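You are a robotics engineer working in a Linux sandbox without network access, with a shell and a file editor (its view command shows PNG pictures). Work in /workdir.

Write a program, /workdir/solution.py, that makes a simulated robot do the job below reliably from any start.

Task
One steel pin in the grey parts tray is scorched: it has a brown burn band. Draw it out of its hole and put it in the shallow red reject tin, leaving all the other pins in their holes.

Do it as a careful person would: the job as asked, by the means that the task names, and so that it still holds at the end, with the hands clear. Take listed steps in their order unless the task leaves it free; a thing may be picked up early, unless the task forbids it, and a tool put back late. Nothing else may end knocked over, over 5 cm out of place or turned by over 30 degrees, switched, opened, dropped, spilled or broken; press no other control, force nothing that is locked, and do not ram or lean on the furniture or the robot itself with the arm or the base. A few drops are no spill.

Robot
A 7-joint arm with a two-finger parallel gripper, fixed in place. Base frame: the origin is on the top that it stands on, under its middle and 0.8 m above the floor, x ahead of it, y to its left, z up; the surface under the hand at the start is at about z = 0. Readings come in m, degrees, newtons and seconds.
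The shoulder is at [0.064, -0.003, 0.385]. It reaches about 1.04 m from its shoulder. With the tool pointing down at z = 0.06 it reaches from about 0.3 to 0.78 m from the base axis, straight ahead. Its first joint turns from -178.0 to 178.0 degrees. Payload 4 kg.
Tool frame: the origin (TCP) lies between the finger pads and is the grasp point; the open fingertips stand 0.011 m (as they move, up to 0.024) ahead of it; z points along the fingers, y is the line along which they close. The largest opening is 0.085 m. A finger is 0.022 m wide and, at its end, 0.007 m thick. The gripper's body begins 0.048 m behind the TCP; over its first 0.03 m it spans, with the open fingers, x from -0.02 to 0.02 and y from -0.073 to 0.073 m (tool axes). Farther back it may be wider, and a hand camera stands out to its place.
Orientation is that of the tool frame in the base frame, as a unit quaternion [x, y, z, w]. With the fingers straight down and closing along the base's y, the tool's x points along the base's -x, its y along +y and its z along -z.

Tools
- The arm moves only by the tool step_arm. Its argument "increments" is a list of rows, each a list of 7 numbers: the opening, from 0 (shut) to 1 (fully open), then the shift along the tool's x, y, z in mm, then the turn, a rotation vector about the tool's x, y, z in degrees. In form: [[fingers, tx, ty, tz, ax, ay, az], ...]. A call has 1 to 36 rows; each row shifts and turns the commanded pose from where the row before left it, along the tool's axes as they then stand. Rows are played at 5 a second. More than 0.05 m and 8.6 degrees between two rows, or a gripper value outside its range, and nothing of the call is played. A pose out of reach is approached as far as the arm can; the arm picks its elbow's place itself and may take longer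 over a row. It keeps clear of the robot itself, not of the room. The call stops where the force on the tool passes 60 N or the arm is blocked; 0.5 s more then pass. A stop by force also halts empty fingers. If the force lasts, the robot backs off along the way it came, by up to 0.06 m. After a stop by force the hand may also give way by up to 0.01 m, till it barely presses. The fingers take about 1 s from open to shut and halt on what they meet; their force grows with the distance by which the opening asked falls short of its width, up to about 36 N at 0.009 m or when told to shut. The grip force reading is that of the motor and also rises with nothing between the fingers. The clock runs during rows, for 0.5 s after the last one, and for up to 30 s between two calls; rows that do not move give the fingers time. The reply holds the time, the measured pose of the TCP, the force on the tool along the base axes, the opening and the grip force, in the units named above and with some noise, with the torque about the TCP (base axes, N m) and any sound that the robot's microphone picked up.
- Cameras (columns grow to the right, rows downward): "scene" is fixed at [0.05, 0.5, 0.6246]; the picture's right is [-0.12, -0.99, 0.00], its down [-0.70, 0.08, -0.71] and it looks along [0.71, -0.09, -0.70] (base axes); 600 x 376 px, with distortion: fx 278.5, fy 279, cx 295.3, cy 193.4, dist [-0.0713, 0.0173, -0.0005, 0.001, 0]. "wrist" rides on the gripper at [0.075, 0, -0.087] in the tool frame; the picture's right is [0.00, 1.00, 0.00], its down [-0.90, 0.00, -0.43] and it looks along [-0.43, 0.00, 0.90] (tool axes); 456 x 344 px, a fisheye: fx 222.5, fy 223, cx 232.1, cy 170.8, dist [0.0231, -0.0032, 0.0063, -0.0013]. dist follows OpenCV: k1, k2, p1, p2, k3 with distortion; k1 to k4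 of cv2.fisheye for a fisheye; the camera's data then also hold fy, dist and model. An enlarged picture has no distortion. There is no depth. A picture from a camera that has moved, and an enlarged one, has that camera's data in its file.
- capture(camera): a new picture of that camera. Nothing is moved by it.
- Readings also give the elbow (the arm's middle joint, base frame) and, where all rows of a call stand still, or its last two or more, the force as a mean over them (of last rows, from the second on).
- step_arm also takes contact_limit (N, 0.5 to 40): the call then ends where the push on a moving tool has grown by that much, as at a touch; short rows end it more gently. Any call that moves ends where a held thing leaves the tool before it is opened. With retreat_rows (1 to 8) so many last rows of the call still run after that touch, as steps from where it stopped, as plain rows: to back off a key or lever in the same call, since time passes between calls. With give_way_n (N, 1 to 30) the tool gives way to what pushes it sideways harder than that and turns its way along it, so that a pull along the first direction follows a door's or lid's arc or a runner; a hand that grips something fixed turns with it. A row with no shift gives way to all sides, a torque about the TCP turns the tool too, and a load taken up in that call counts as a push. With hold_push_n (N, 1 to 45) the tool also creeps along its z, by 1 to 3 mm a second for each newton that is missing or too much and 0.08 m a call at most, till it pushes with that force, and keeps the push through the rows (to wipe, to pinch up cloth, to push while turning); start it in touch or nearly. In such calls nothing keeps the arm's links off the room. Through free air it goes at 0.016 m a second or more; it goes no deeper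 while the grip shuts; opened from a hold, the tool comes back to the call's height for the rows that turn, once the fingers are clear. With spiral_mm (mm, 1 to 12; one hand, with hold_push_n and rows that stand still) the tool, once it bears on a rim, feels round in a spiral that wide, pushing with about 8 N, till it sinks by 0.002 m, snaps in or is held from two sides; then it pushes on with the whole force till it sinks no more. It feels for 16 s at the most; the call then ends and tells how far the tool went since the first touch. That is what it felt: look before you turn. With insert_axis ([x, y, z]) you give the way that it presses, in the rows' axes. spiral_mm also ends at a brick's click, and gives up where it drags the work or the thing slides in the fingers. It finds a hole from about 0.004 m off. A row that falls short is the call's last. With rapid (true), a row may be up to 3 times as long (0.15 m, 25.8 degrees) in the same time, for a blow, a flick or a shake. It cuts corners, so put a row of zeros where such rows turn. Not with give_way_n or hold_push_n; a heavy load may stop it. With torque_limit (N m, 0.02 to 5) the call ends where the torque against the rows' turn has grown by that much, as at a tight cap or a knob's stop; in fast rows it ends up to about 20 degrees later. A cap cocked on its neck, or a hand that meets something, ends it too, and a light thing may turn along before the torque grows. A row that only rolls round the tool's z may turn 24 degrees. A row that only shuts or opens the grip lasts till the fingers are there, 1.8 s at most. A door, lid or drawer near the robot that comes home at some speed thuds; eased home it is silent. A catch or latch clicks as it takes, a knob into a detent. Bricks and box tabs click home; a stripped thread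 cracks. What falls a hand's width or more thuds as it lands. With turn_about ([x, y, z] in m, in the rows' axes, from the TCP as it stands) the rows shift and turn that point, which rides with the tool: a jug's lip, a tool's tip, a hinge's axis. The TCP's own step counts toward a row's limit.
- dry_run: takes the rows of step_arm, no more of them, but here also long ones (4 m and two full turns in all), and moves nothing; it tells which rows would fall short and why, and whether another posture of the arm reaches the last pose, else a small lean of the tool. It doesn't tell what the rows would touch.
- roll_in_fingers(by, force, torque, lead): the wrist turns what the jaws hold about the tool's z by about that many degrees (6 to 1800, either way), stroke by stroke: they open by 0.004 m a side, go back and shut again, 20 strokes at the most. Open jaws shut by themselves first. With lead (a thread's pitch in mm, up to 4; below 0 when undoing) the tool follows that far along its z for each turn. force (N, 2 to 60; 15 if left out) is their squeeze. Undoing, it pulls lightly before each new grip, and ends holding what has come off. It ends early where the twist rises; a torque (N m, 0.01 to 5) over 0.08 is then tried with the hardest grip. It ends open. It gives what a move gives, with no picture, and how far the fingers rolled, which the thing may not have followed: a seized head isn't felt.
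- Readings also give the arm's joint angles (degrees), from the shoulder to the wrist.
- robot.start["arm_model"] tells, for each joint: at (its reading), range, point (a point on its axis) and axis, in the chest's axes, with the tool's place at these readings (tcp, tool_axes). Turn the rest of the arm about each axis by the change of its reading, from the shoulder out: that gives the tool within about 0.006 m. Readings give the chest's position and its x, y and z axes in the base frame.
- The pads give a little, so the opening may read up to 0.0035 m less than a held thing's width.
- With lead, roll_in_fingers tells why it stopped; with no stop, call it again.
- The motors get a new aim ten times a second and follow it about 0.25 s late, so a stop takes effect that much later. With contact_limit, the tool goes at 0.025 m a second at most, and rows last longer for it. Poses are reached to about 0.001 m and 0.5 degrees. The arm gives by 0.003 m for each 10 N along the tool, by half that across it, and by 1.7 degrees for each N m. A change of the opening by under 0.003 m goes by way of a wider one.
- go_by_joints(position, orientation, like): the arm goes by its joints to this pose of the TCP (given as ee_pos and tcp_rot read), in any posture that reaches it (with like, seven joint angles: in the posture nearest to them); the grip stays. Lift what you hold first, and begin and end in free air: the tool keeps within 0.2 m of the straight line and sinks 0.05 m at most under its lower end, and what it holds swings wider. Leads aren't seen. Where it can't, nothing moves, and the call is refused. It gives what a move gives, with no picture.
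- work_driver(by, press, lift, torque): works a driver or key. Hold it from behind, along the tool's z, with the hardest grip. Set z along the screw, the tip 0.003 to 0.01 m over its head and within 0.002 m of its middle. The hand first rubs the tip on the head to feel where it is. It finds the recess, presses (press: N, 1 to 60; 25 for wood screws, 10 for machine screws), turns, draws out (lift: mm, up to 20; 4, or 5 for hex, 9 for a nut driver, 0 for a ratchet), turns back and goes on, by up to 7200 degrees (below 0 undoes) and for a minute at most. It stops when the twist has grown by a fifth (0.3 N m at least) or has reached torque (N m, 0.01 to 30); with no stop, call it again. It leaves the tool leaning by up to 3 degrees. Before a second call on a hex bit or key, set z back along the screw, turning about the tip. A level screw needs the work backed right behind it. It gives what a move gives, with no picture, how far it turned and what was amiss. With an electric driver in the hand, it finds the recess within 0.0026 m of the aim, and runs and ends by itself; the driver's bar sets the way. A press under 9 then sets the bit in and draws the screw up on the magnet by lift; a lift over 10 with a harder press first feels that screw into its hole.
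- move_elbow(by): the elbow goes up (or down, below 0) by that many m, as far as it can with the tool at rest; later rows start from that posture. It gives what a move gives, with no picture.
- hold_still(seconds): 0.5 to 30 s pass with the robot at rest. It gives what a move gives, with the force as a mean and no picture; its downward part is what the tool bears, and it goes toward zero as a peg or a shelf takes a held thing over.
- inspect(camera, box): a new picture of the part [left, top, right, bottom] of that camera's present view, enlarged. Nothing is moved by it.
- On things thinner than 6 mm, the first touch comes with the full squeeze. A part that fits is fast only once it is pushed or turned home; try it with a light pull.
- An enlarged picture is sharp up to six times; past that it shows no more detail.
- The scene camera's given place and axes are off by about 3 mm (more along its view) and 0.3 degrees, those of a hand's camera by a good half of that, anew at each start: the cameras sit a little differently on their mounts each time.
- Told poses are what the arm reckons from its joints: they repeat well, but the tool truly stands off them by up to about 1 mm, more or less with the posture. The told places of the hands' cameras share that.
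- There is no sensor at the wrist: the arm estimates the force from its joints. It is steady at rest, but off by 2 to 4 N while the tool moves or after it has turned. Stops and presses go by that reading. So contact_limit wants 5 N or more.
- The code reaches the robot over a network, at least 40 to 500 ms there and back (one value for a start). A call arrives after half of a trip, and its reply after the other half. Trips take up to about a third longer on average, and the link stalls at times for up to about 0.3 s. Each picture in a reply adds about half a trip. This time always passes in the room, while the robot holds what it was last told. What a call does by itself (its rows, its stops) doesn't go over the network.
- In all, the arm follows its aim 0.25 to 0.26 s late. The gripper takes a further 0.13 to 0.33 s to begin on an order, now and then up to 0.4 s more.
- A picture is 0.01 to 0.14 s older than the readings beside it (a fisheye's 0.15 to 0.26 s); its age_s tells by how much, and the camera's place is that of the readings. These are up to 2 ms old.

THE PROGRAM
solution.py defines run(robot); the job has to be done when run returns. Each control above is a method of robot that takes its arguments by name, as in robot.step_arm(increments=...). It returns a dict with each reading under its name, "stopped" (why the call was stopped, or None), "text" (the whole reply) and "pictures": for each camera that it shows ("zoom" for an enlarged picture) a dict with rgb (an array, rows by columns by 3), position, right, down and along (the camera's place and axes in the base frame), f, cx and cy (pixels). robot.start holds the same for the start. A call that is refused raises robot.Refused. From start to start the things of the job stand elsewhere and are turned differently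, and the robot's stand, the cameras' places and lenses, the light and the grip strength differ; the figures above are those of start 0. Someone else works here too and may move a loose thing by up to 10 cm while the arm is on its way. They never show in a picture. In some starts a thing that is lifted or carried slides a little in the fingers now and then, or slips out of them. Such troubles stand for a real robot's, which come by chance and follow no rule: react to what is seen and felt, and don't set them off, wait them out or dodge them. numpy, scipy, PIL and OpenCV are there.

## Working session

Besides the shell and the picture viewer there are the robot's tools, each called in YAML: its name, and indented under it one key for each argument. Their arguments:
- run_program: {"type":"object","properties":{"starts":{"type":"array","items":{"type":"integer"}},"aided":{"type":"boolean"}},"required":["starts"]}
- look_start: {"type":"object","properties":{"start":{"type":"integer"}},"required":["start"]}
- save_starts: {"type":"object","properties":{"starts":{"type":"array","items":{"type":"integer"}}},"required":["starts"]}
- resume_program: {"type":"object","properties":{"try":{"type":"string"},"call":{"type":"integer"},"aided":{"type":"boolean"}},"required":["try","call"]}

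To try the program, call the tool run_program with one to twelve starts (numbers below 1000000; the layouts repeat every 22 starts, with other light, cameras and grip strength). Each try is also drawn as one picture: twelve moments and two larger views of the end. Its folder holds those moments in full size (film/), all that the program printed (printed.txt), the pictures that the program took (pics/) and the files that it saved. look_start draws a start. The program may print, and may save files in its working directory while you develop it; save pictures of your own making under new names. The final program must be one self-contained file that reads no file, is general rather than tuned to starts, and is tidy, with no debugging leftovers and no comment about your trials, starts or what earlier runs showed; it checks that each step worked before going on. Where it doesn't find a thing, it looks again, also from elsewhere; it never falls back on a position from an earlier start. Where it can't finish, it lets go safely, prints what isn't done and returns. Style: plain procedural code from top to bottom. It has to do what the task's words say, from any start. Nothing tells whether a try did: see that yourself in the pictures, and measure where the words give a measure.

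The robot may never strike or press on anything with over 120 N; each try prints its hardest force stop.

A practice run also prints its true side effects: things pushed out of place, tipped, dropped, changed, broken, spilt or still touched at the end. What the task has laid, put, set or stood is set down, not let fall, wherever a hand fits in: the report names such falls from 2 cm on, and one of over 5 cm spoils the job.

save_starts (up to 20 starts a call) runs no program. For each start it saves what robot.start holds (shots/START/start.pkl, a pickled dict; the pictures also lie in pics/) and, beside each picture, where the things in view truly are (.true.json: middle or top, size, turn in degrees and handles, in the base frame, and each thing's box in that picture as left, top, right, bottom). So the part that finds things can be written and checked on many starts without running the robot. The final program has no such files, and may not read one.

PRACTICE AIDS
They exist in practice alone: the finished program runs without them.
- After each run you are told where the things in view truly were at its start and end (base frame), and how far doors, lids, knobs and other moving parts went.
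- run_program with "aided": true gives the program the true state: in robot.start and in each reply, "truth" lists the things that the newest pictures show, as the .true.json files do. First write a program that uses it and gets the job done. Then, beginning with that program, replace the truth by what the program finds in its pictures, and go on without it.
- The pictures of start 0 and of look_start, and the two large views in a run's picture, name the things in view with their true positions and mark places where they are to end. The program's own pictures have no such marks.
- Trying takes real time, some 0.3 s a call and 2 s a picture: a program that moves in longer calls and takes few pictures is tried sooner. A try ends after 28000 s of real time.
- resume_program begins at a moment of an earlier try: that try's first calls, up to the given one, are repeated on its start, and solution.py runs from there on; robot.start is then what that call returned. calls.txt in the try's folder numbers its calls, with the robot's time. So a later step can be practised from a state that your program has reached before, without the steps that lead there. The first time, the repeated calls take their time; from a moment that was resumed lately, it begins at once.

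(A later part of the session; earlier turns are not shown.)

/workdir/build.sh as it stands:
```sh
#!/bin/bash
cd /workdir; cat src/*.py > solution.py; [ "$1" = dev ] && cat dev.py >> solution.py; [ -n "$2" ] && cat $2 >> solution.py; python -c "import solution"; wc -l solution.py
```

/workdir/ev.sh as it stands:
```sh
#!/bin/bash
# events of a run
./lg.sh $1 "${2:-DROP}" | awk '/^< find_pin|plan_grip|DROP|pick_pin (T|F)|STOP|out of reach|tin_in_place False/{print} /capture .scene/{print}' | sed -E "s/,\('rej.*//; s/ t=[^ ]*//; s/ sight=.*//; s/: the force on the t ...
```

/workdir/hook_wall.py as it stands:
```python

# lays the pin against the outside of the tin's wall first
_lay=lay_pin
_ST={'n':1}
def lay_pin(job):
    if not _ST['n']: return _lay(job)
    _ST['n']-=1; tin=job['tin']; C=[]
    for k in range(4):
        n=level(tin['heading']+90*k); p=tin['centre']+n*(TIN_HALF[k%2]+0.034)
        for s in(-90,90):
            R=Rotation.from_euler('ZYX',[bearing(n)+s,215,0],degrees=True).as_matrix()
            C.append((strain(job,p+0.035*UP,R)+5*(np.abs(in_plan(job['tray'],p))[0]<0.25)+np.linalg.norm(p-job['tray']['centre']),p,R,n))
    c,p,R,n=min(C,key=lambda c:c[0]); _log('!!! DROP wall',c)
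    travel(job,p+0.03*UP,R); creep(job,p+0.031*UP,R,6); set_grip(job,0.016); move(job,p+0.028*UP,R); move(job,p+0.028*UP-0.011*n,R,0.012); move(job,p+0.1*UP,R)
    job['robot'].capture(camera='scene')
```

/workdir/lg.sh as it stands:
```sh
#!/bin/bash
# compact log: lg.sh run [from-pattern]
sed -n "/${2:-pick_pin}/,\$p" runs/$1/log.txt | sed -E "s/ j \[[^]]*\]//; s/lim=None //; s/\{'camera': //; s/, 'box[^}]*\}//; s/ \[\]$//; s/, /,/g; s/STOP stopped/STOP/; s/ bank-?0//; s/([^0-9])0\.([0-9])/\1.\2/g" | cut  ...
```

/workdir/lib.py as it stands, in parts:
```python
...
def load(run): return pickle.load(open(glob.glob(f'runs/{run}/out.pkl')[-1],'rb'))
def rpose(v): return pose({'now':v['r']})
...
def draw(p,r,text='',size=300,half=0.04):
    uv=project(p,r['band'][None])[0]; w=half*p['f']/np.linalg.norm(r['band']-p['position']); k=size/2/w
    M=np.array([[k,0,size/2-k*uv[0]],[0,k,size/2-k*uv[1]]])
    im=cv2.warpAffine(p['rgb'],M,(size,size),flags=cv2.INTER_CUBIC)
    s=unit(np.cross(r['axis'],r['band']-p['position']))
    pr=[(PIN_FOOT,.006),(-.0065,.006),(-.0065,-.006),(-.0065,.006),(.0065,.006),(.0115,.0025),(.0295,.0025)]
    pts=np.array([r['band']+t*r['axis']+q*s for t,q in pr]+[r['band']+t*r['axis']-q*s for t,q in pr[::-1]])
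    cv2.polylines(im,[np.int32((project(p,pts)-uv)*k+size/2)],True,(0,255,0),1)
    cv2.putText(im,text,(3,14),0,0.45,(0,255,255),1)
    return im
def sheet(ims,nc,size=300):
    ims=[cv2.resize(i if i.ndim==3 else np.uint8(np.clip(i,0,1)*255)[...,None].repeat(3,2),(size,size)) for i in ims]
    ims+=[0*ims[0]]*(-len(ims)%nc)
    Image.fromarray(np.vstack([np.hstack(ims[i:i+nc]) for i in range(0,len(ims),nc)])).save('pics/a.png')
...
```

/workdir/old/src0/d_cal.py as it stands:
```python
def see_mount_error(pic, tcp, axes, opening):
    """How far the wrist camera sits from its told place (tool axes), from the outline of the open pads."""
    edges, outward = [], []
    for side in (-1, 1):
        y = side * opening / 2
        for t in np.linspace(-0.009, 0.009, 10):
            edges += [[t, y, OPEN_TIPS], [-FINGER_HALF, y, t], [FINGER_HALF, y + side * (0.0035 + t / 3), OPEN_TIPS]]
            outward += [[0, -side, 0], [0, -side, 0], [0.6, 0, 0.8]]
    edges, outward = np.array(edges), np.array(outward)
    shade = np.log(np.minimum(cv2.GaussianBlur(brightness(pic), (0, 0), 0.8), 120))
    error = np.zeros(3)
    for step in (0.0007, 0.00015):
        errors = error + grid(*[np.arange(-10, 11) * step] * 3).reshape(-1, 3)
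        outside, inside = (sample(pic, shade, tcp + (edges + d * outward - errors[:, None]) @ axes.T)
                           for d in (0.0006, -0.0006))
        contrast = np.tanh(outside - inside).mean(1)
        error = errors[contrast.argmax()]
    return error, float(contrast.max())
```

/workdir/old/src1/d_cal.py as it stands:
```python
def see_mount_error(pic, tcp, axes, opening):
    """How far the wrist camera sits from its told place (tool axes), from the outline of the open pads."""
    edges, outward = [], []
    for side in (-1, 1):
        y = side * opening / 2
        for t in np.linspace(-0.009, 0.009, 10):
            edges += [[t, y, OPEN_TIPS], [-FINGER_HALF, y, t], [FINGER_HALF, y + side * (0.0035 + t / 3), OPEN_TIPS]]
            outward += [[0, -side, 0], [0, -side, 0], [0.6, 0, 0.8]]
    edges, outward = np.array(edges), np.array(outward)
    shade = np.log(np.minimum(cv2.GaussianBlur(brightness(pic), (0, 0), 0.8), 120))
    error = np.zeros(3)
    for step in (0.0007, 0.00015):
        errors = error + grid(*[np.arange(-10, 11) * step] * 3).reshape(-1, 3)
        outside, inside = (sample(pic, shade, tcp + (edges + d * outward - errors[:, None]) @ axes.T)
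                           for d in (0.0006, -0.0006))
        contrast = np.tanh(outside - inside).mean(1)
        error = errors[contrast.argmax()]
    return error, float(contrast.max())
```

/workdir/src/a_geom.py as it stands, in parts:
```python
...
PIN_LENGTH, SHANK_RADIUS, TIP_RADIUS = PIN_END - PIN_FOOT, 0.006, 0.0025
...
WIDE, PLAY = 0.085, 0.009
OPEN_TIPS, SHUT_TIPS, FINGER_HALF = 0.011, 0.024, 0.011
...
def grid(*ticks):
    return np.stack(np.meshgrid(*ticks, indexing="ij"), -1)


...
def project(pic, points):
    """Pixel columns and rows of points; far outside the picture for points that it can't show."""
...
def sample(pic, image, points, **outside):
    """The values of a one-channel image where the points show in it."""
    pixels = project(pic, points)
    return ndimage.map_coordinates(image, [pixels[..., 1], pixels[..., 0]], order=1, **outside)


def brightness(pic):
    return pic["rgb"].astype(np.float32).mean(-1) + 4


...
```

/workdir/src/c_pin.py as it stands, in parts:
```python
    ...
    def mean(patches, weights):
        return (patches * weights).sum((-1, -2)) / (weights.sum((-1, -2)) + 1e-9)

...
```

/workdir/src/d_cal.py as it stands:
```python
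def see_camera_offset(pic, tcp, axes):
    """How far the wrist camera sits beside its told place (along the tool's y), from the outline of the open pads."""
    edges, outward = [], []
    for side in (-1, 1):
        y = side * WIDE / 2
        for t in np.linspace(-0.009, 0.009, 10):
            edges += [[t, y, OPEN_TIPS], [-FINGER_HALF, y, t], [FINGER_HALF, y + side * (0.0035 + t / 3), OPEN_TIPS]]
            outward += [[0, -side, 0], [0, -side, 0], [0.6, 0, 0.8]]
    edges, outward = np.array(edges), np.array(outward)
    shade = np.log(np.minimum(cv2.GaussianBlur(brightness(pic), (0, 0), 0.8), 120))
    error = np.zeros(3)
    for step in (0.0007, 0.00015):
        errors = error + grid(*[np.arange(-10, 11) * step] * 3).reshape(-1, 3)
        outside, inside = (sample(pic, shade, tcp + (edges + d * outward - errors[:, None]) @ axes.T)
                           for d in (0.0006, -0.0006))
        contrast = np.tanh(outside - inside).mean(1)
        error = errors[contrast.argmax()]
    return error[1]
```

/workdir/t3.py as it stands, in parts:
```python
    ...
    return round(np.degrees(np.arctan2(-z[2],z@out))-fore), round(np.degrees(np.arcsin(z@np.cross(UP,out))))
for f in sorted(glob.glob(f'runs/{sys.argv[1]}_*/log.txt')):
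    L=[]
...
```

```bash
cd /workdir && for s in 5 6 7 9; do echo == $s; ./ev.sh 017_start$s; done; ./lg.sh 017_start7 pick_pin | head -16 | cut -c1-140
```

```text
== 5
!!! DROP wall .4249154699530894
  #33 capture 'scene'} [('sco',[.548,-.226,.006],-36.0,90)
< find_pin {band=[.5474,-.2312,.0023] axis=[-.5724,-.8185,-.0497] score=.8129
< plan_grip ([.5532,-.2203,.026],R(h54 lean0),.0120)
< pick_pin True
  #57 rows=10 lim=6 [.4919,-.2045,.0401] R(h10 lean0) F [-.4,-.6,1.1] op .0115 22.7 STOP in row 9
< find_pin {band=[.4818,-.2098,.007] axis=[-.9814,-.1778,-.0722] score=.6891
== 6
!!! DROP wall .4372084436142025
  #32 capture 'scene'} [('sco',[.162,.533,.006],92.0,90)
< find_pin {band=[.165,.5342,.0073] axis=[.9995,.0309,-.0016] score=.7475
< plan_grip ([.1455,.5336,.026],R(h0 lean0),.0120)
< pick_pin False
< find_pin {band=[.0829,.5316,.007] axis=[.9973,.04,-.0608] score=.7993
< plan_grip ([.0817,.5315,.0274],R(h-180 lean9),.0120)
< pick_pin True
  #75 rows=10 lim=6 [.2015,.5939,.0447] R(h-149 lean17) F [-.3,.4,.6] op .0115 34.3 STOP in row 9
< find_pin {band=[.1958,.5918,.0216] axis=[.8311,.5036,.2361] score=.5337
== 7
!!! DROP wall .4089666122366933
  #32 capture 'scene'} [('sco',[.161,.672,.006],55.0,90)
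< find_pin {band=[.1651,.6732,.0037] axis=[.8259,-.5628,-.0332] score=.7857
< plan_grip ([.1543,.6798,.026],R(h145 lean0),.0120)
< pick_pin True
  #56 rows=10 lim=6 [.1462,.5883,.041] R(h1 lean9) F [1.7,1.5,.0] op .0116 31.6 STOP in row 10
< find_pin {band=[.1371,.5882,.0078] axis=[-.994,-.1083,-.0134] score=.5966
== 9
!!! DROP wall .4470128426678117
  #32 capture 'scene'} [('sco',[.108,.578,.006],83.0,90)
< find_pin {band=[.1118,.5783,.008] axis=[.9927,-.1195,-.0136] score=.6840
< plan_grip ([.0924,.5809,.026],R(h-15 lean0),.0120)
< pick_pin True
  #56 rows=11 lim=6 [.1637,.6572,.0291] R(h171 lean0) F [-.9,.6,.7] op .0117 22.9 STOP in row 11
< find_pin {band=[.1442,.6606,.0167] axis=[-.9429,.179,-.2809] score=.6872
> pick_pin (,{band=[.4526,.6178,.0585] axis=[-.0633,-.0065,.998] score=.7288 sight=[.7466,.0823,-.6602]})
< stands_in_hole True
< plan_grip ([.4422,.6176,.068],R(h1 lean35),.0120)
  #15 t=31.9 rows=3 [.4171,.6438,.1515] R(h1 lean35) F [-3.1,.2,-.2] op .0213 .0  
  #16 t=33.1 rows=3 [.4188,.617,.1375] R(h1 lean35) F [1.0,1.2,-.1] op .0213 .0  
  #17 t=35.7 rows=10 lim=8 [.4195,.6173,.1009] R(h1 lean35) F [-2.1,-1.9,.5] op .0213 .0  
  #18 inspect 'wrist' [('sco',[.451,.614,.056],57.0,0),('rej',[.13,.584,.018],-115.0,0)]
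< see_pins {band=[.4645,.6174,.0506] axis=[.1986,-.005,.9801] score=.7799 spot=[.4516,.6178,.0585]}[]
  #19 t=36.9 rows=1 lim=8 [.4195,.6174,.1014] R(h1 lean35) F [.0,.1,.2] op .0213 .0  
  #20 t=39.7 rows=11 lim=8 [.4423,.6177,.0681] R(h1 lean35) F [.1,-1.0,.8] op .0213 .1  
  #21 t=41.5 rows=3 [.4435,.6148,.0677] R(h1 lean35) F [-.5,-2.9,1.9] op .0116 31.8  
  #22 t=43.9 rows=9 lim=15 [.4422,.6171,.103] R(h1 lean35) F [-.2,-1.8,-1.0] op .0116 31.5  
  #23 t=44.8 rows=1 [.4421,.617,.1058] R(h1 lean35) F [.6,-1.0,-2.0] op .0116 32.1  
  #24 t=46.9 rows=8 [.333,.615,.1023] R(h1 lean35) F [1.6,.5,-1.5] op .0116 31.8  
< pick_pin True
!!! DROP wall .4089666122366933
```

```bash
cd /workdir && cat > t4.py <<'E'
from lib import *
R=[]
for f in sorted(glob.glob(f'runs/{sys.argv[1]}_*/log.txt')):
    s=open(f).read(); m=re.search(r'see_camera_offset (\S+)|see_mount_error \(\[\S+, (\S+),',s)
    if not m: continue
    off=float(m[1] or m[2]); L=s.split('\n'); i=[k for k,l in enumerate(L) if re.search(r'op 0.01[12]',l)][0]
    p=np.array(eval(re.search(r'lim=\S+ (\[[^]]*\])',L[i-1])[1]))
    e=(p[1]-0.6138) if p[1]>0 else (p[0]-0.6138)
    R.append(f'{f[5:-8].replace("_start",":")} {off*1e3:.1f}/{e*1e3:.1f}')
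print(', '.join(R))
E
python t4.py '01[1-7]'; cat > t5.py <<'E'
from lib import *
ims=[]
for run in sys.argv[1:]:
    o=load(run); v=o['01']; p=v['pic']; tcp,axes=rpose(v)
    src=open('src/d_cal.py').read().replace('return error[1]','return error,edges,contrast.max()'); exec(src)
    err,edges,c=see_camera_offset(p,tcp,axes); im=np.uint8(255*(p['rgb']/255.)**0.5)
    for u in project(p,tcp+(edges-err)@axes.T): cv2.circle(im,tuple(np.int32(u).tolist()),2,(0,255,0),-1)
    cv2.putText(im,f'{run} {np.round(err*1e3,1)} {c:.2f}',(3,24),0,0.8,(0,255,255),2); ims.append(im)
sheet(ims,3,500)
E
python t5.py 017_start7 017_start9 017_start5
```

```text
011:200 0.1/0.2, 011:203 1.7/-0.1, 011:206 -1.1/-0.6, 011:209 1.0/-0.2, 011:212 0.4/2.3, 012:301 0.6/0.8, 012:302 -0.3/-1.0, 012:303 0.4/3.1, 012:304 -0.3/0.6, 012:305 -1.7/1.0, 012:306 1.1/1.7, 012:307 1.4/0.3, 012:308 1.7/-0.7, 012:309 0.6/-0.2, 012:311 1.4/0.8, 013:0 -0.8/0.7, 013:1 -0.1/-1.0, 013:2 0.6/-0.7, 013:3 -1.3/-0.1, 013:4 0.7/0.9, 013:5 1.3/0.3, 014:400 1.3/1.2, 014:401 0.8/0.5, 014:402 0.7/0.3, 014:403 -0.8/0.2, 014:404 -2.7/-1.0, 014:405 1.1/2.0, 014:406 2.4/1.2, 014:407 2.1/-0.2, 014:408 -1.4/0.8, 014:409 -1.0/-0.7, 014:410 1.5/1.4, 014:418 -1.4/0.7, 015:1 -0.1/-0.4, 015:11 4.7/4.9, 015:12 0.1/-0.3, 015:20 -1.8/0.4, 015:3 -1.3/-1.2, 015:4 0.7/0.6, 016:13 1.4/0.7, 016:14 -1.4/0.3, 016:15 -0.6/-2.4, 016:16 2.8/-0.5, 016:17 -1.0/0.0, 016:18 -0.1/-0.5, 017:5 1.3/0.5, 017:6 1.4/0.6, 017:7 3.2/3.9, 017:9 2.8/1.3
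```

View /workdir/pics/a.png

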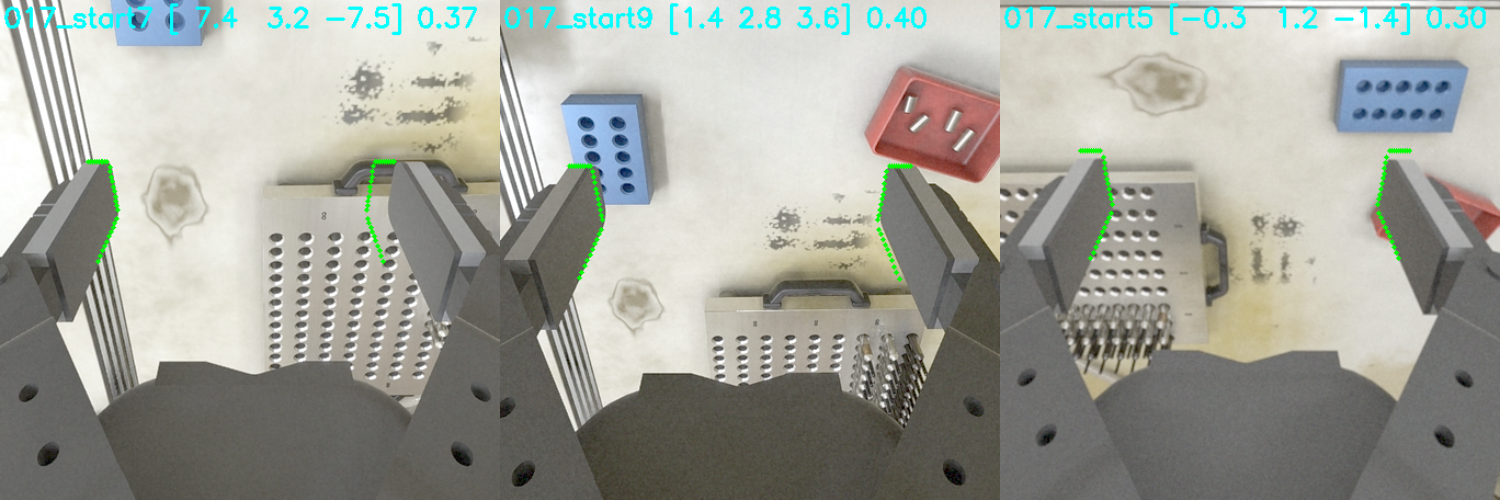

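```bash
cd /workdir && cat > mkcal.py <<'E'
from lib import *
D={}
for f in sorted(glob.glob('runs/01[1-9]_*/log.txt')+glob.glob('runs/02*/log.txt')):
    s=open(f).read(); m=re.search(r'see_camera_offset (\S+)|see_mount_error \(\[\S+, (\S+),',s)
    if not m: continue
    off=float(m[1] or m[2]); L=s.split('\n'); i=[k for k,l in enumerate(L) if re.search(r'op 0.01[12]',l)][0]
    p=np.array(eval(re.search(r'lim=\S+ (\[[^]]*\])',L[i-1])[1]))
    e=(p[1]-0.6138) if p[1]>0 else (p[0]-0.6138)
    o=load(f[5:-8]); v=o['01']; D[f[5:-8]]=({k:x for k,x in v['pic'].items() if k not in('brown','black','light')},*rpose(v),off,off-e)
pickle.dump(D,open('cal.pkl','wb'))
E
python mkcal.py; cat > t6.py <<'E'
from lib import *
D=pickle.load(open('cal.pkl','rb')); S=[]
g=grid(np.arange(0.025,-0.045,-0.0001),np.arange(-0.075,0.075,0.0001),[0.011])[:,:,0]
ref=None
for k,(p,tcp,axes,off,tr) in D.items():
    im=np.float32(sample(p,np.log(brightness(p)),tcp+g@axes.T,mode='nearest')); e=np.hypot(cv2.Sobel(cv2.GaussianBlur(im,(0,0),2),-1,1,0),cv2.Sobel(cv2.GaussianBlur(im,(0,0),2),-1,0,1)); S.append((im,np.tanh(e*5)))
ref=np.mean([e for _,e in S],0)
for it in range(4):
    sh=[np.array(cv2.minMaxLoc(cv2.matchTemplate(e,ref[60:-60,60:-60],cv2.TM_CCOEFF))[3])-60 for _,e in S]; sh=np.int32(np.round(sh-np.mean(sh,0)))
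    ref=np.mean([np.roll(e,-s[::-1],(0,1)) for (_,e),s in zip(S,sh)],0)
avg=np.mean([np.roll(i,-s[::-1],(0,1)) for (i,e),s in zip(S,sh)],0)
T=np.array([v[4] for v in D.values()])*1e3; O=np.array([v[3] for v in D.values()])*1e3; N=-sh[:,0]/10
print('true sd',T.std(),T.mean(),'old',(O-T).std(),(O-T).mean(),'new',(N-T).std(),(N-T).mean(),np.abs(N-T).max())
im=np.uint8(np.clip((avg-2.5)/3,0,1)*255)[...,None].repeat(3,2)
for a in range(50,700,100): im[a,::6]=(0,255,0)
for a in range(50,1500,100): im[::6,a]=(0,255,0)
Image.fromarray(im).save('pics/a.png'); print(np.mean([(v[0]['position']-v[1])@v[2] for v in D.values()],0),np.std([(v[0]['position']-v[1])@v[2] for v in D.values()],0))
E
python t6.py
```

```text
true sd 1.3470160769407582 -0.00612244897958001 old 1.258440888316873 0.45714285714284536 new 0.7621294615209945 0.055102040816314715 2.3999999999999577
[ 7.49709726e-02 -4.40313233e-05 -8.78683941e-02] [0.00069398 0.00071386 0.00018827]
```

View /workdir/pics/a.png

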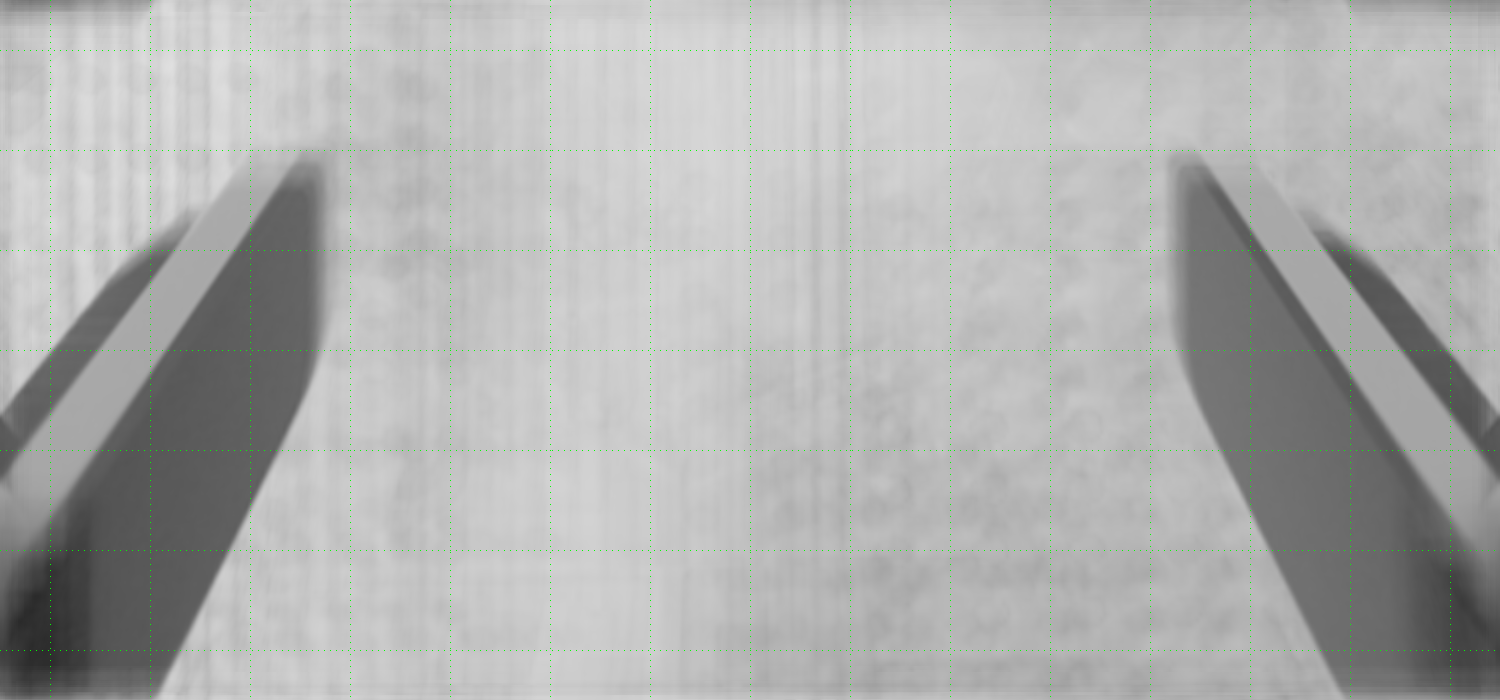

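```bash
cd /workdir && cat > src/d_cal.py <<'E'
def see_camera_offset(pic, tcp, axes):
    """How far the wrist camera sits beside its told place, from the line about which the open fingers mirror."""
    offsets = np.arange(-0.006, 0.006, 0.0001)
    finger = grid(np.arange(-0.025, 0.01, 0.001), WIDE / 2 + np.arange(-0.003, 0.015, 0.0006), [OPEN_TIPS])[:, :, 0]
    shade = np.log(cv2.GaussianBlur(brightness(pic), (0, 0), 1.5))
    middles = tcp - offsets[:, None, None, None] * axes[:, 1]
    left, right = (np.tanh(np.diff(sample(pic, shade, middles + finger * [1, side, 1] @ axes.T)) / 0.15)
                   for side in (-1, 1))
    return offsets[(left * right).sum((1, 2)).argmax()]


E
cat > t7.py <<'E'
from lib import *
D=pickle.load(open('cal.pkl','rb'))
N=np.array([see_camera_offset(*v[:3]) for v in D.values()])*1e3; T=np.array([v[4] for v in D.values()])*1e3
print((N-T).std(),(N-T).mean(),np.round(N-T,1), np.polyfit(N,T,1))
E
python t7.py
```

```text
0.7888012509990554 0.0938775510204122 [-0.3 -0.2 -0.7 -0.2 -0.   0.6 -0.9  0.2 -0.1  1.   1.8  0.4 -0.8 -0.6
  0.9  0.8 -1.  -1.  -0.2  0.8  0.3  1.   0.7 -0.1 -0.  -0.3  0.6  1.3
 -1.1  0.6 -0.8  0.7  0.5 -0.4  1.5 -0.2  0.4 -1.3  0.5  0.3  0.2 -2.4
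 -0.6 -0.2  0.9  0.5  0.5  0.2  0.8] [ 0.84702482 -0.0804532 ]
```

```bash
cd /workdir && cp hook_wall.py hook_end.py && cat >> hook_end.py <<'E'
_rate=rate_grips
def rate_grips(job,pin,turns,width,along,aside):
    t,c=_rate(job,pin,turns,width,along,aside)
    want=PIN_LENGTH if job['tray']['centre'][1]>0 else 0.005
    return t,(c if pin['band'][2]>0.03 or abs(width-want)<1e-4 else c+np.inf)
E
./build.sh dev hook_end.py
```

```text
971 solution.py
```

run_program:
  starts: [27,28,29,31,42]
  aided: true

```text
start 27: the program ran to its end; ended at 143 s after 75 calls; force stops 0; side effects: none; picture: runs/018_start27/film.png
truly, at the start (base frame, m): scorched pin middle [0.614, -0.551, 0.056], turned -33.0 degrees; reject tin middle [0.477, -0.208, 0.018], turned 66.0 degrees; broken pin stub middle [0.502, -0.178, 0.01], turned 57.0 degrees; broken pin stub middle [0.477, -0.192, 0.01], turned 72.0 degrees; broken pin stub middle [0.477, -0.228, 0.01], turned 46.0 degrees; broken pin stub middle [0.452, -0.239, 0.01], turned 80.0 degrees; pin rack middle [0.315, -0.28, 0.013], turned -90.0 degrees
truly, at the end (base frame, m): scorched pin middle [0.489, -0.232, 0.01], turned -39.0 degrees; reject tin middle [0.476, -0.208, 0.018], turned 66.0 degrees; broken pin stub middle [0.445, -0.234, 0.01], turned 83.0 degrees; broken pin stub middle [0.471, -0.223, 0.01], turned 47.0 degrees; pin rack middle [0.315, -0.28, 0.013], turned -90.0 degrees; broken pin stub middle [0.475, -0.192, 0.01], turned 72.0 degrees; broken pin stub middle [0.501, -0.178, 0.01], turned 57.0 degrees; steel pin middle [0.614, -0.571, 0.056], turned 4.0 degrees; steel pin middle [0.646, -0.55, 0.056], turned -43.0 degrees; steel pin middle [0.615, -0.592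, 0.056], turned 41.0 degrees; steel pin middle [0.646, -0.571, 0.056], turned -6.0 degrees; steel pin middle [0.678, -0.55, 0.056], turned -53.0 degrees; steel pin middle [0.615, -0.612, 0.056], turned 78.0 degrees; steel pin middle [0.646, -0.591, 0.056], turned 31.0 degrees; steel pin middle [0.678, -0.57, 0.056], turned -16.0 degrees; steel pin middle [0.647, -0.611, 0.056], turned 68.0 degrees
Done: the scorched pin lies in the reject tin.

start 28: the program ran to its end; ended at 123 s after 71 calls; force stops 0; side effects: none; picture: runs/018_start28/film.png
truly, at the start (base frame, m): scorched pin middle [0.501, 0.614, 0.056], turned 57.0 degrees; reject tin middle [0.189, 0.601, 0.018], turned -10.0 degrees; pin rack middle [0.23, 0.315, 0.013], turned 0.0 degrees
truly, at the end (base frame, m): scorched pin middle [0.184, 0.572, 0.01], turned 80.0 degrees; reject tin middle [0.189, 0.601, 0.018], turned -10.0 degrees; broken pin stub middle [0.204, 0.605, 0.01], turned -4.0 degrees; broken pin stub middle [0.225, 0.585, 0.01], turned -19.0 degrees; broken pin stub middle [0.17, 0.597, 0.01], turned -30.0 degrees; broken pin stub middle [0.153, 0.617, 0.01], turned 4.0 degrees; steel pin middle [0.5, 0.646, 0.056], turned 47.0 degrees; steel pin middle [0.5, 0.678, 0.056], turned 37.0 degrees; steel pin middle [0.521, 0.646, 0.056], turned 84.0 degrees; steel pin middle [0.521, 0.614, 0.056], turned 94.0 degrees; steel pin middle [0.52, 0.678, 0.056], turned 74.0 degrees; steel pin middle [0.541, 0.647, 0.056], turned 121.0 degrees; steel pin middle [0.541, 0.615, 0.056], turned 131.0 degrees; steel pin middle [0.54, 0.678, 0.056], turned 111.0 degrees; steel pin middle [0.561, 0.647, 0.056], turned 158.0 degrees; steel pin middle [0.562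, 0.615, 0.056], turned 168.0 degrees
Done: the scorched pin lies in the reject tin.

start 29: the program ran to its end; ended at 136 s after 70 calls; force stops 0; side effects: none; picture: runs/018_start29/film.png
truly, at the start (base frame, m): scorched pin middle [0.451, 0.614, 0.056], turned 57.0 degrees; reject tin middle [0.13, 0.584, 0.018], turned -115.0 degrees; broken pin stub middle [0.104, 0.555, 0.01], turned -124.0 degrees; broken pin stub middle [0.13, 0.568, 0.01], turned -109.0 degrees; broken pin stub middle [0.131, 0.604, 0.01], turned -135.0 degrees; broken pin stub middle [0.155, 0.615, 0.01], turned -101.0 degrees; pin rack middle [0.18, 0.315, 0.013], turned 0.0 degrees
truly, at the end (base frame, m): scorched pin middle [0.132, 0.584, 0.02], turned 4.0 degrees; reject tin middle [0.13, 0.584, 0.018], turned -115.0 degrees; broken pin stub middle [0.155, 0.615, 0.01], turned -101.0 degrees; broken pin stub middle [0.13, 0.603, 0.01], turned -135.0 degrees; broken pin stub middle [0.13, 0.568, 0.01], turned -109.0 degrees; broken pin stub middle [0.104, 0.554, 0.01], turned -124.0 degrees; steel pin middle [0.45, 0.646, 0.056], turned 47.0 degrees; steel pin middle [0.45, 0.678, 0.056], turned 37.0 degrees; steel pin middle [0.471, 0.646, 0.056], turned 84.0 degrees; steel pin middle [0.471, 0.614, 0.056], turned 94.0 degrees; steel pin middle [0.47, 0.678, 0.056], turned 74.0 degrees; steel pin middle [0.491, 0.647, 0.056], turned 121.0 degrees; steel pin middle [0.491, 0.615, 0.056], turned 131.0 degrees; steel pin middle [0.49, 0.678, 0.056], turned 111.0 degrees; steel pin middle [0.511, 0.647, 0.056], turned 158.0 degrees; steel pin middle [0.512, 0.615, 0.056], turned 168.0 degrees
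Done: the scorched pin lies in the reject tin.

start 31: the program ran to its end; ended at 132 s after 68 calls; force stops 0; side effects: none; picture: runs/018_start31/film.png
truly, at the start (base frame, m): scorched pin middle [0.451, 0.614, 0.056], turned 57.0 degrees; reject tin middle [0.146, 0.662, 0.018], turned 72.0 degrees; pin rack middle [0.18, 0.315, 0.013], turned 0.0 degrees
truly, at the end (base frame, m): scorched pin middle [0.178, 0.65, 0.01], turned 160.0 degrees; reject tin middle [0.146, 0.662, 0.018], turned 72.0 degrees; broken pin stub middle [0.148, 0.642, 0.01], turned 52.0 degrees; broken pin stub middle [0.124, 0.629, 0.01], turned 86.0 degrees; broken pin stub middle [0.144, 0.678, 0.01], turned 78.0 degrees; broken pin stub middle [0.176, 0.709, 0.01], turned -115.0 degrees; pin rack middle [0.18, 0.315, 0.013], turned 0.0 degrees; steel pin middle [0.45, 0.646, 0.056], turned 47.0 degrees; steel pin middle [0.45, 0.678, 0.056], turned 37.0 degrees; steel pin middle [0.471, 0.614, 0.056], turned 94.0 degrees; steel pin middle [0.471, 0.646, 0.056], turned 84.0 degrees; steel pin middle [0.47, 0.678, 0.056], turned 74.0 degrees; steel pin middle [0.491, 0.615, 0.056], turned 131.0 degrees; steel pin middle [0.491, 0.647, 0.056], turned 121.0 degrees; steel pin middle [0.49, 0.678, 0.056], turned 111.0 degrees; steel pin middle [0.511, 0.647, 0.056], turned 158.0 degrees
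Done: the scorched pin lies in the reject tin.

start 42: the program ran to its end; ended at 144 s after 70 calls; force stops 0; side effects: none; picture: runs/018_start42/film.png
truly, at the start (base frame, m): scorched pin middle [0.614, -0.551, 0.056], turned -33.0 degrees; reject tin middle [0.529, -0.21, 0.018], turned 103.0 degrees; pin rack middle [0.315, -0.28, 0.013], turned -90.0 degrees; broken pin stub middle [0.528, -0.25, 0.01], turned 117.0 degrees; broken pin stub middle [0.519, -0.198, 0.01], turned 109.0 degrees; broken pin stub middle [0.54, -0.226, 0.01], turned 83.0 degrees; broken pin stub middle [0.531, -0.171, 0.01], turned 94.0 degrees
truly, at the end (base frame, m): scorched pin middle [0.507, -0.215, 0.01], turned 32.0 degrees; reject tin middle [0.529, -0.21, 0.018], turned 103.0 degrees; broken pin stub middle [0.522, -0.201, 0.01], turned 109.0 degrees; broken pin stub middle [0.528, -0.25, 0.01], turned 117.0 degrees; broken pin stub middle [0.542, -0.226, 0.01], turned 83.0 degrees; broken pin stub middle [0.531, -0.171, 0.01], turned 94.0 degrees; pin rack middle [0.315, -0.28, 0.013], turned -90.0 degrees; steel pin middle [0.646, -0.55, 0.056], turned -43.0 degrees; steel pin middle [0.614, -0.571, 0.056], turned 4.0 degrees; steel pin middle [0.678, -0.55, 0.056], turned -53.0 degrees; steel pin middle [0.646, -0.571, 0.056], turned -6.0 degrees; steel pin middle [0.615, -0.592, 0.056], turned 41.0 degrees; steel pin middle [0.678, -0.57, 0.056], turned -16.0 degrees; steel pin middle [0.646, -0.591, 0.056], turned 31.0 degrees; steel pin middle [0.678, -0.59, 0.056], turned 21.0 degrees
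Done: the scorched pin lies in the reject tin.
```

```bash
cd /workdir && for s in 27 28 29 31 42; do echo == $s; ./ev.sh 018_start$s | grep -e plan_grip -e STOP -e pick_pin; done; python t4.py 018; cp -r src old/src2
```

```text
== 27
< plan_grip ([.5315,-.2511,.026],R(h58 lean0),.0050)
< pick_pin True
== 28
< plan_grip ([.1607,.5338,.02],R(h-88 lean0),.0650)
< pick_pin True
  #56 rows=11 lim=6 [.1847,.5784,.0346] R(h-99 lean9) F [.2,1.0,.2] op .0653 31.2 STOP in row 10
== 29
< plan_grip ([.1494,.6797,.02],R(h-124 lean0),.0650)
< pick_pin True
  #56 rows=11 lim=6 [.1333,.588,.0354] R(h180 lean-9) F [.0,-.8,2.3] op .0651 23.6 STOP in row 10
== 31
< plan_grip ([.1078,.5832,.02],R(h-99 lean0),.0650)
< pick_pin True
  #55 rows=11 lim=6 [.169,.6546,.0329] R(h161 lean0 bank-1) F [-.6,.3,-.7] op .065 23.6 STOP in row 11
== 42
< plan_grip ([.5598,-.2955,.026],R(h-166 lean0),.0050)
< pick_pin True
  #56 rows=11 lim=6 [.5205,-.2372,.0385] R(h120 lean0) F [.6,.4,.9] op .0049 23.6 STOP in row 10
018:27 -0.7/-0.6, 018:28 -1.6/0.5, 018:29 -1.2/-0.1, 018:31 0.5/0.8, 018:42 0.3/-0.8
```

View /workdir/runs/018_start28/film.png

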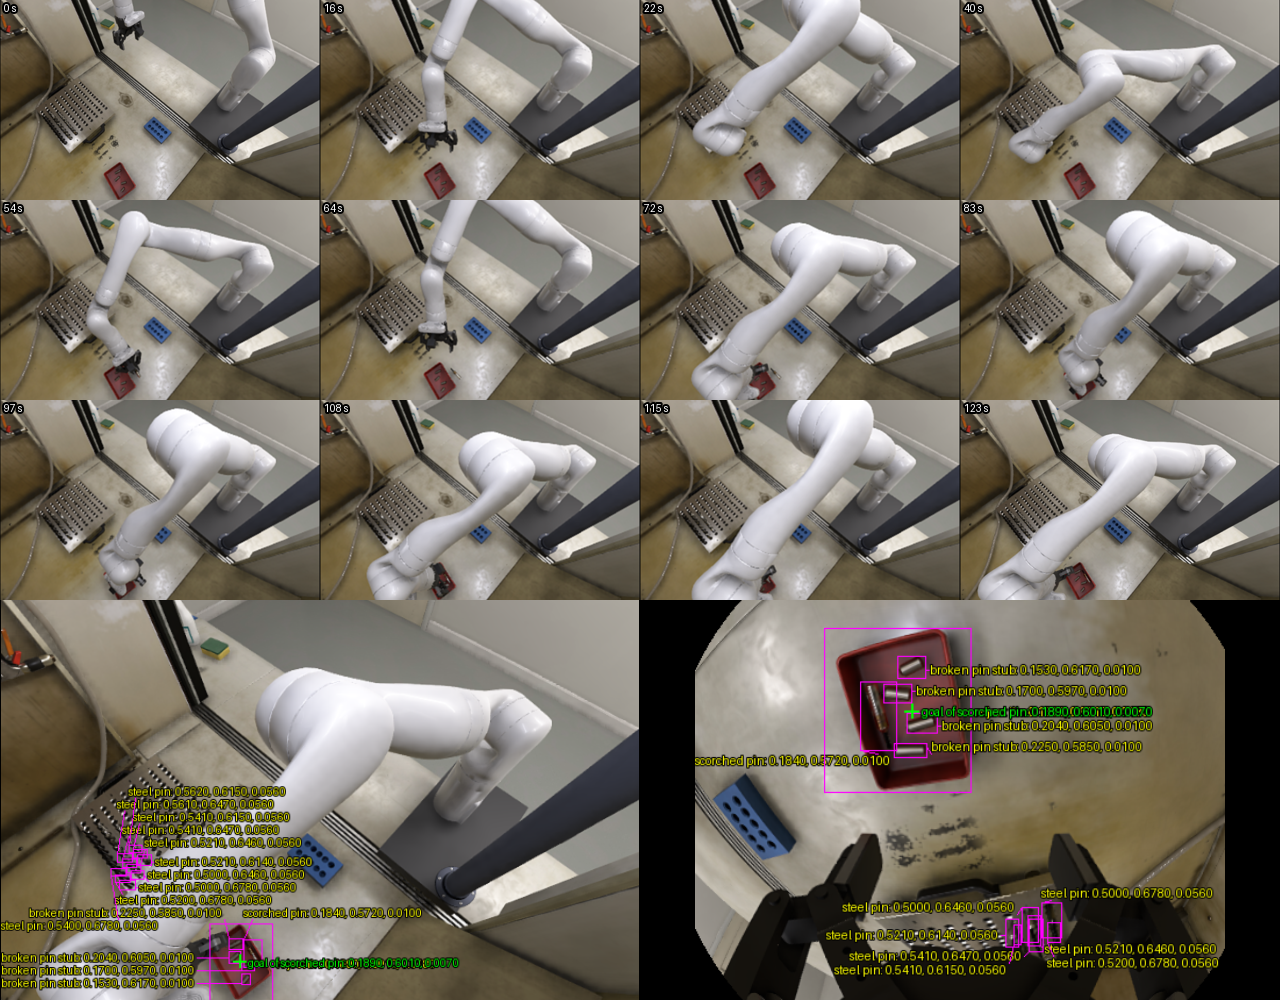

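```bash
cd /workdir && cat > hook_blind.py <<'E'

# blind survey and blind search first, then a failure while carrying
_ST={'tray':8,'pin':11}
_st,_sp,_tip=see_tray,see_pins,tin_in_place
def see_tray(p):
    r=_st(p); _ST['tray']-=1
    return dict(r,score=0.) if _ST['tray']>=0 else r
def see_pins(p,pts):
    _ST['pin']-=1
    return [] if _ST['pin']>=0 else _sp(p,pts)
def tin_in_place(j,p): return False
E
./build.sh dev hook_blind.py
```

```text
962 solution.py
```

run_program:
  starts: [44,49,52,59,62,63]
  aided: true

```text
start 44: the program ran to its end; ended at 100 s after 49 calls; force stops 0; side effects: none; picture: runs/019_start44/film.png
truly, at the start (base frame, m): scorched pin middle [0.501, 0.614, 0.056], turned 57.0 degrees; reject tin middle [0.314, 0.505, 0.018], turned 26.0 degrees; pin rack middle [0.23, 0.315, 0.013], turned 0.0 degrees; broken pin stub middle [0.301, 0.49, 0.01], turned 6.0 degrees; broken pin stub middle [0.275, 0.497, 0.01], turned 40.0 degrees; broken pin stub middle [0.324, 0.517, 0.01], turned 32.0 degrees; broken pin stub middle [0.353, 0.512, 0.01], turned 17.0 degrees
truly, at the end (base frame, m): scorched pin middle [0.501, 0.614, 0.056], turned 57.0 degrees; reject tin middle [0.314, 0.505, 0.018], turned 26.0 degrees; parts tray middle [0.618, 0.553, 0.02], turned 1.0 degrees; steel pin middle [0.602, 0.616, 0.056], turned -118.0 degrees; steel pin middle [0.582, 0.615, 0.056], turned -155.0 degrees; steel pin middle [0.623, 0.616, 0.056], turned -81.0 degrees; steel pin middle [0.562, 0.615, 0.056], turned 168.0 degrees; steel pin middle [0.643, 0.617, 0.056], turned -44.0 degrees; steel pin middle [0.541, 0.615, 0.056], turned 131.0 degrees; steel pin middle [0.521, 0.614, 0.056], turned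 94.0 degrees; steel pin middle [0.602, 0.648, 0.056], turned -128.0 degrees; steel pin middle [0.581, 0.647, 0.056], turned -165.0 degrees; steel pin middle [0.622, 0.648, 0.056], turned -91.0 degrees; steel pin middle [0.561, 0.647, 0.056], turned 158.0 degrees; steel pin middle [0.642, 0.648, 0.056], turned -54.0 degrees; steel pin middle [0.541, 0.647, 0.056], turned 121.0 degrees
Not done: the scorched pin wasn't seen to end in the reject tin; the scorched pin wasn't found.

start 49: the program ran to its end; ended at 119 s after 48 calls; force stops 0; side effects: none; picture: runs/019_start49/film.png
truly, at the start (base frame, m): scorched pin middle [0.614, -0.551, 0.056], turned -33.0 degrees; reject tin middle [0.477, -0.208, 0.018], turned 66.0 degrees; pin rack middle [0.315, -0.28, 0.013], turned -90.0 degrees; broken pin stub middle [0.452, -0.239, 0.01], turned 80.0 degrees; broken pin stub middle [0.477, -0.228, 0.01], turned 46.0 degrees; broken pin stub middle [0.477, -0.192, 0.01], turned 72.0 degrees; broken pin stub middle [0.502, -0.178, 0.01], turned 57.0 degrees
truly, at the end (base frame, m): scorched pin middle [0.614, -0.551, 0.056], turned -33.0 degrees; reject tin middle [0.477, -0.208, 0.018], turned 66.0 degrees; steel pin middle [0.614, -0.571, 0.056], turned 4.0 degrees; steel pin middle [0.615, -0.592, 0.056], turned 41.0 degrees; steel pin middle [0.646, -0.55, 0.056], turned -43.0 degrees; steel pin middle [0.615, -0.612, 0.056], turned 78.0 degrees; steel pin middle [0.646, -0.571, 0.056], turned -6.0 degrees; steel pin middle [0.646, -0.591, 0.056], turned 31.0 degrees; steel pin middle [0.615, -0.632, 0.056], turned 115.0 degrees; steel pin middle [0.647, -0.611, 0.056], turned 68.0 degrees; steel pin middle [0.678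, -0.55, 0.056], turned -53.0 degrees; steel pin middle [0.678, -0.57, 0.056], turned -16.0 degrees; steel pin middle [0.647, -0.632, 0.056], turned 105.0 degrees; steel pin middle [0.678, -0.59, 0.056], turned 21.0 degrees; steel pin middle [0.616, -0.652, 0.056], turned 152.0 degrees; steel pin middle [0.679, -0.611, 0.056], turned 58.0 degrees
truly, parts that move: cell lamp switch turns from -35 (shut) to 35 (open) degrees: 35 at the start, 35 to 35 on the way, 35 at the end
Not done: the scorched pin wasn't seen to end in the reject tin; the scorched pin wasn't found.

start 52: the program ran to its end; ended at 106 s after 49 calls; force stops 0; side effects: none; picture: runs/019_start52/film.png
truly, at the start (base frame, m): scorched pin middle [0.451, 0.614, 0.056], turned 57.0 degrees; reject tin middle [0.146, 0.693, 0.018], turned 147.0 degrees; pin rack middle [0.18, 0.315, 0.013], turned 0.0 degrees; broken pin stub middle [0.173, 0.664, 0.01], turned 161.0 degrees; broken pin stub middle [0.13, 0.695, 0.01], turned 153.0 degrees; broken pin stub middle [0.165, 0.689, 0.01], turned 127.0 degrees; broken pin stub middle [0.12, 0.723, 0.01], turned 138.0 degrees
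truly, at the end (base frame, m): scorched pin middle [0.451, 0.614, 0.056], turned 57.0 degrees; reject tin middle [0.146, 0.693, 0.018], turned 147.0 degrees; parts tray middle [0.568, 0.553, 0.02], turned 1.0 degrees; steel pin middle [0.552, 0.616, 0.056], turned -118.0 degrees; steel pin middle [0.573, 0.616, 0.056], turned -81.0 degrees; steel pin middle [0.532, 0.615, 0.056], turned -155.0 degrees; steel pin middle [0.593, 0.617, 0.056], turned -44.0 degrees; steel pin middle [0.512, 0.615, 0.056], turned 168.0 degrees; steel pin middle [0.491, 0.615, 0.056], turned 131.0 degrees; steel pin middle [0.552, 0.648, 0.056], turned -128.0 degrees; steel pin middle [0.572, 0.648, 0.056], turned -91.0 degrees; steel pin middle [0.471, 0.614, 0.056], turned 94.0 degrees; steel pin middle [0.531, 0.647, 0.056], turned -165.0 degrees; steel pin middle [0.592, 0.648, 0.056], turned -54.0 degrees; steel pin middle [0.511, 0.647, 0.056], turned 158.0 degrees; steel pin middle [0.613, 0.649, 0.056], turned -17.0 degrees
Not done: the scorched pin wasn't seen to end in the reject tin; the scorched pin wasn't found.

start 59: the program ran to its end; ended at 124 s after 50 calls; force stops 0; side effects: none; picture: runs/019_start59/film.png
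truly, at the start (base frame, m): scorched pin middle [0.614, -0.551, 0.056], turned -33.0 degrees; reject tin middle [0.679, -0.313, 0.018], turned -146.0 degrees; pin rack middle [0.315, -0.28, 0.013], turned -90.0 degrees
truly, at the end (base frame, m): scorched pin middle [0.614, -0.551, 0.056], turned -33.0 degrees; reject tin middle [0.679, -0.313, 0.018], turned -146.0 degrees; steel pin middle [0.614, -0.571, 0.056], turned 4.0 degrees; steel pin middle [0.615, -0.592, 0.056], turned 41.0 degrees; steel pin middle [0.615, -0.612, 0.056], turned 78.0 degrees; steel pin middle [0.646, -0.55, 0.056], turned -43.0 degrees; steel pin middle [0.646, -0.571, 0.056], turned -6.0 degrees; steel pin middle [0.646, -0.591, 0.056], turned 31.0 degrees; steel pin middle [0.615, -0.632, 0.056], turned 115.0 degrees; steel pin middle [0.647, -0.611, 0.056], turned 68.0 degrees; steel pin middle [0.678, -0.55, 0.056], turned -53.0 degrees; steel pin middle [0.678, -0.57, 0.056], turned -16.0 degrees; steel pin middle [0.647, -0.632, 0.056], turned 105.0 degrees; steel pin middle [0.616, -0.652, 0.056], turned 152.0 degrees; steel pin middle [0.679, -0.611, 0.056], turned 58.0 degrees; steel pin middle [0.647, -0.652, 0.056], turned 142.0 degrees
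Not done: the scorched pin wasn't seen to end in the reject tin; the scorched pin wasn't found.

start 62: the program ran to its end; ended at 103 s after 51 calls; force stops 0; side effects: none; picture: runs/019_start62/film.png
truly, at the start (base frame, m): scorched pin middle [0.501, 0.614, 0.056], turned 57.0 degrees; reject tin middle [0.325, 0.617, 0.018], turned -90.0 degrees; pin rack middle [0.23, 0.315, 0.013], turned 0.0 degrees; cell lamp switch middle [-0.205, 0.128, 0.27], turned to 35.0 degrees (shut -35.0, open 35.0); reset button middle [-0.205, 0.133, 0.375], slid to -0.0 (shut 0.0, open 0.004); collet switch middle [-0.205, 0.128, 0.455], turned to -35.0 degrees (shut -35.0, open 35.0); emergency stop button middle [-0.247, 0.114, 0.19], slid to 0.0 (shut 0.0, open 0.008); stop button middle [-0.277, 0.133, 0.375], slid to -0.0 (shut 0.0, open 0.004)
truly, at the end (base frame, m): scorched pin middle [0.501, 0.614, 0.056], turned 57.0 degrees; reject tin middle [0.325, 0.617, 0.018], turned -90.0 degrees; parts tray middle [0.618, 0.553, 0.02], turned 1.0 degrees; steel pin middle [0.602, 0.616, 0.056], turned -118.0 degrees; steel pin middle [0.582, 0.615, 0.056], turned -155.0 degrees; steel pin middle [0.623, 0.616, 0.056], turned -81.0 degrees; steel pin middle [0.562, 0.615, 0.056], turned 168.0 degrees; steel pin middle [0.643, 0.617, 0.056], turned -44.0 degrees; steel pin middle [0.541, 0.615, 0.056], turned 131.0 degrees; steel pin middle [0.521, 0.614, 0.056], turned 94.0 degrees; steel pin middle [0.602, 0.648, 0.056], turned -128.0 degrees; steel pin middle [0.581, 0.647, 0.056], turned -165.0 degrees; steel pin middle [0.622, 0.648, 0.056], turned -91.0 degrees; steel pin middle [0.561, 0.647, 0.056], turned 158.0 degrees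; steel pin middle [0.642, 0.648, 0.056], turned -54.0 degrees; steel pin middle [0.541, 0.647, 0.056], turned 121.0 degrees
truly, parts that move: cell lamp switch turns from -35 (shut) to 35 (open) degrees: 35 at the start, 35 to 35 on the way, 35 at the end; reset button slides from 0 (shut) to 4 (open) mm: -0 at the start, -0 to -0 on the way, -0 at the end; collet switch turns from -35 (shut) to 35 (open) degrees: -35 at the start, -35 to -35 on the way, -35 at the end; emergency stop button slides from 0 (shut) to 8 (open) mm: 0 at the start, 0 to 0 on the way, 0 at the end; stop button slides from 0 (shut) to 4 (open) mm: -0 at the start, -0 to -0 on the way, -0 at the end
Not done: the scorched pin wasn't seen to end in the reject tin; the scorched pin wasn't found.

start 63: the program ran to its end; ended at 107 s after 47 calls; force stops 0; side effects: none; picture: runs/019_start63/film.png
truly, at the start (base frame, m): scorched pin middle [0.614, -0.551, 0.056], turned -33.0 degrees; reject tin middle [0.614, -0.315, 0.018], turned -146.0 degrees; broken pin stub middle [0.577, -0.327, 0.01], turned -155.0 degrees; broken pin stub middle [0.606, -0.329, 0.01], turned -140.0 degrees; broken pin stub middle [0.625, -0.299, 0.01], turned -166.0 degrees; pin rack middle [0.315, -0.28, 0.013], turned -90.0 degrees; broken pin stub middle [0.651, -0.302, 0.01], turned -132.0 degrees
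truly, at the end (base frame, m): scorched pin middle [0.614, -0.551, 0.056], turned -33.0 degrees; reject tin middle [0.614, -0.315, 0.018], turned -146.0 degrees; steel pin middle [0.614, -0.571, 0.056], turned 4.0 degrees; steel pin middle [0.615, -0.592, 0.056], turned 41.0 degrees; steel pin middle [0.646, -0.55, 0.056], turned -43.0 degrees; steel pin middle [0.646, -0.571, 0.056], turned -6.0 degrees; steel pin middle [0.615, -0.612, 0.056], turned 78.0 degrees; steel pin middle [0.646, -0.591, 0.056], turned 31.0 degrees; steel pin middle [0.615, -0.632, 0.056], turned 115.0 degrees; steel pin middle [0.647, -0.611, 0.056], turned 68.0 degrees; steel pin middle [0.678, -0.55, 0.056], turned -53.0 degrees; steel pin middle [0.678, -0.57, 0.056], turned -16.0 degrees; steel pin middle [0.647, -0.632, 0.056], turned 105.0 degrees; steel pin middle [0.678, -0.59, 0.056], turned 21.0 degrees; steel pin middle [0.616, -0.652, 0.056], turned 152.0 degrees; steel pin middle [0.679, -0.611, 0.056], turned 58.0 degrees
Not done: the scorched pin wasn't seen to end in the reject tin; the scorched pin wasn't found.
```

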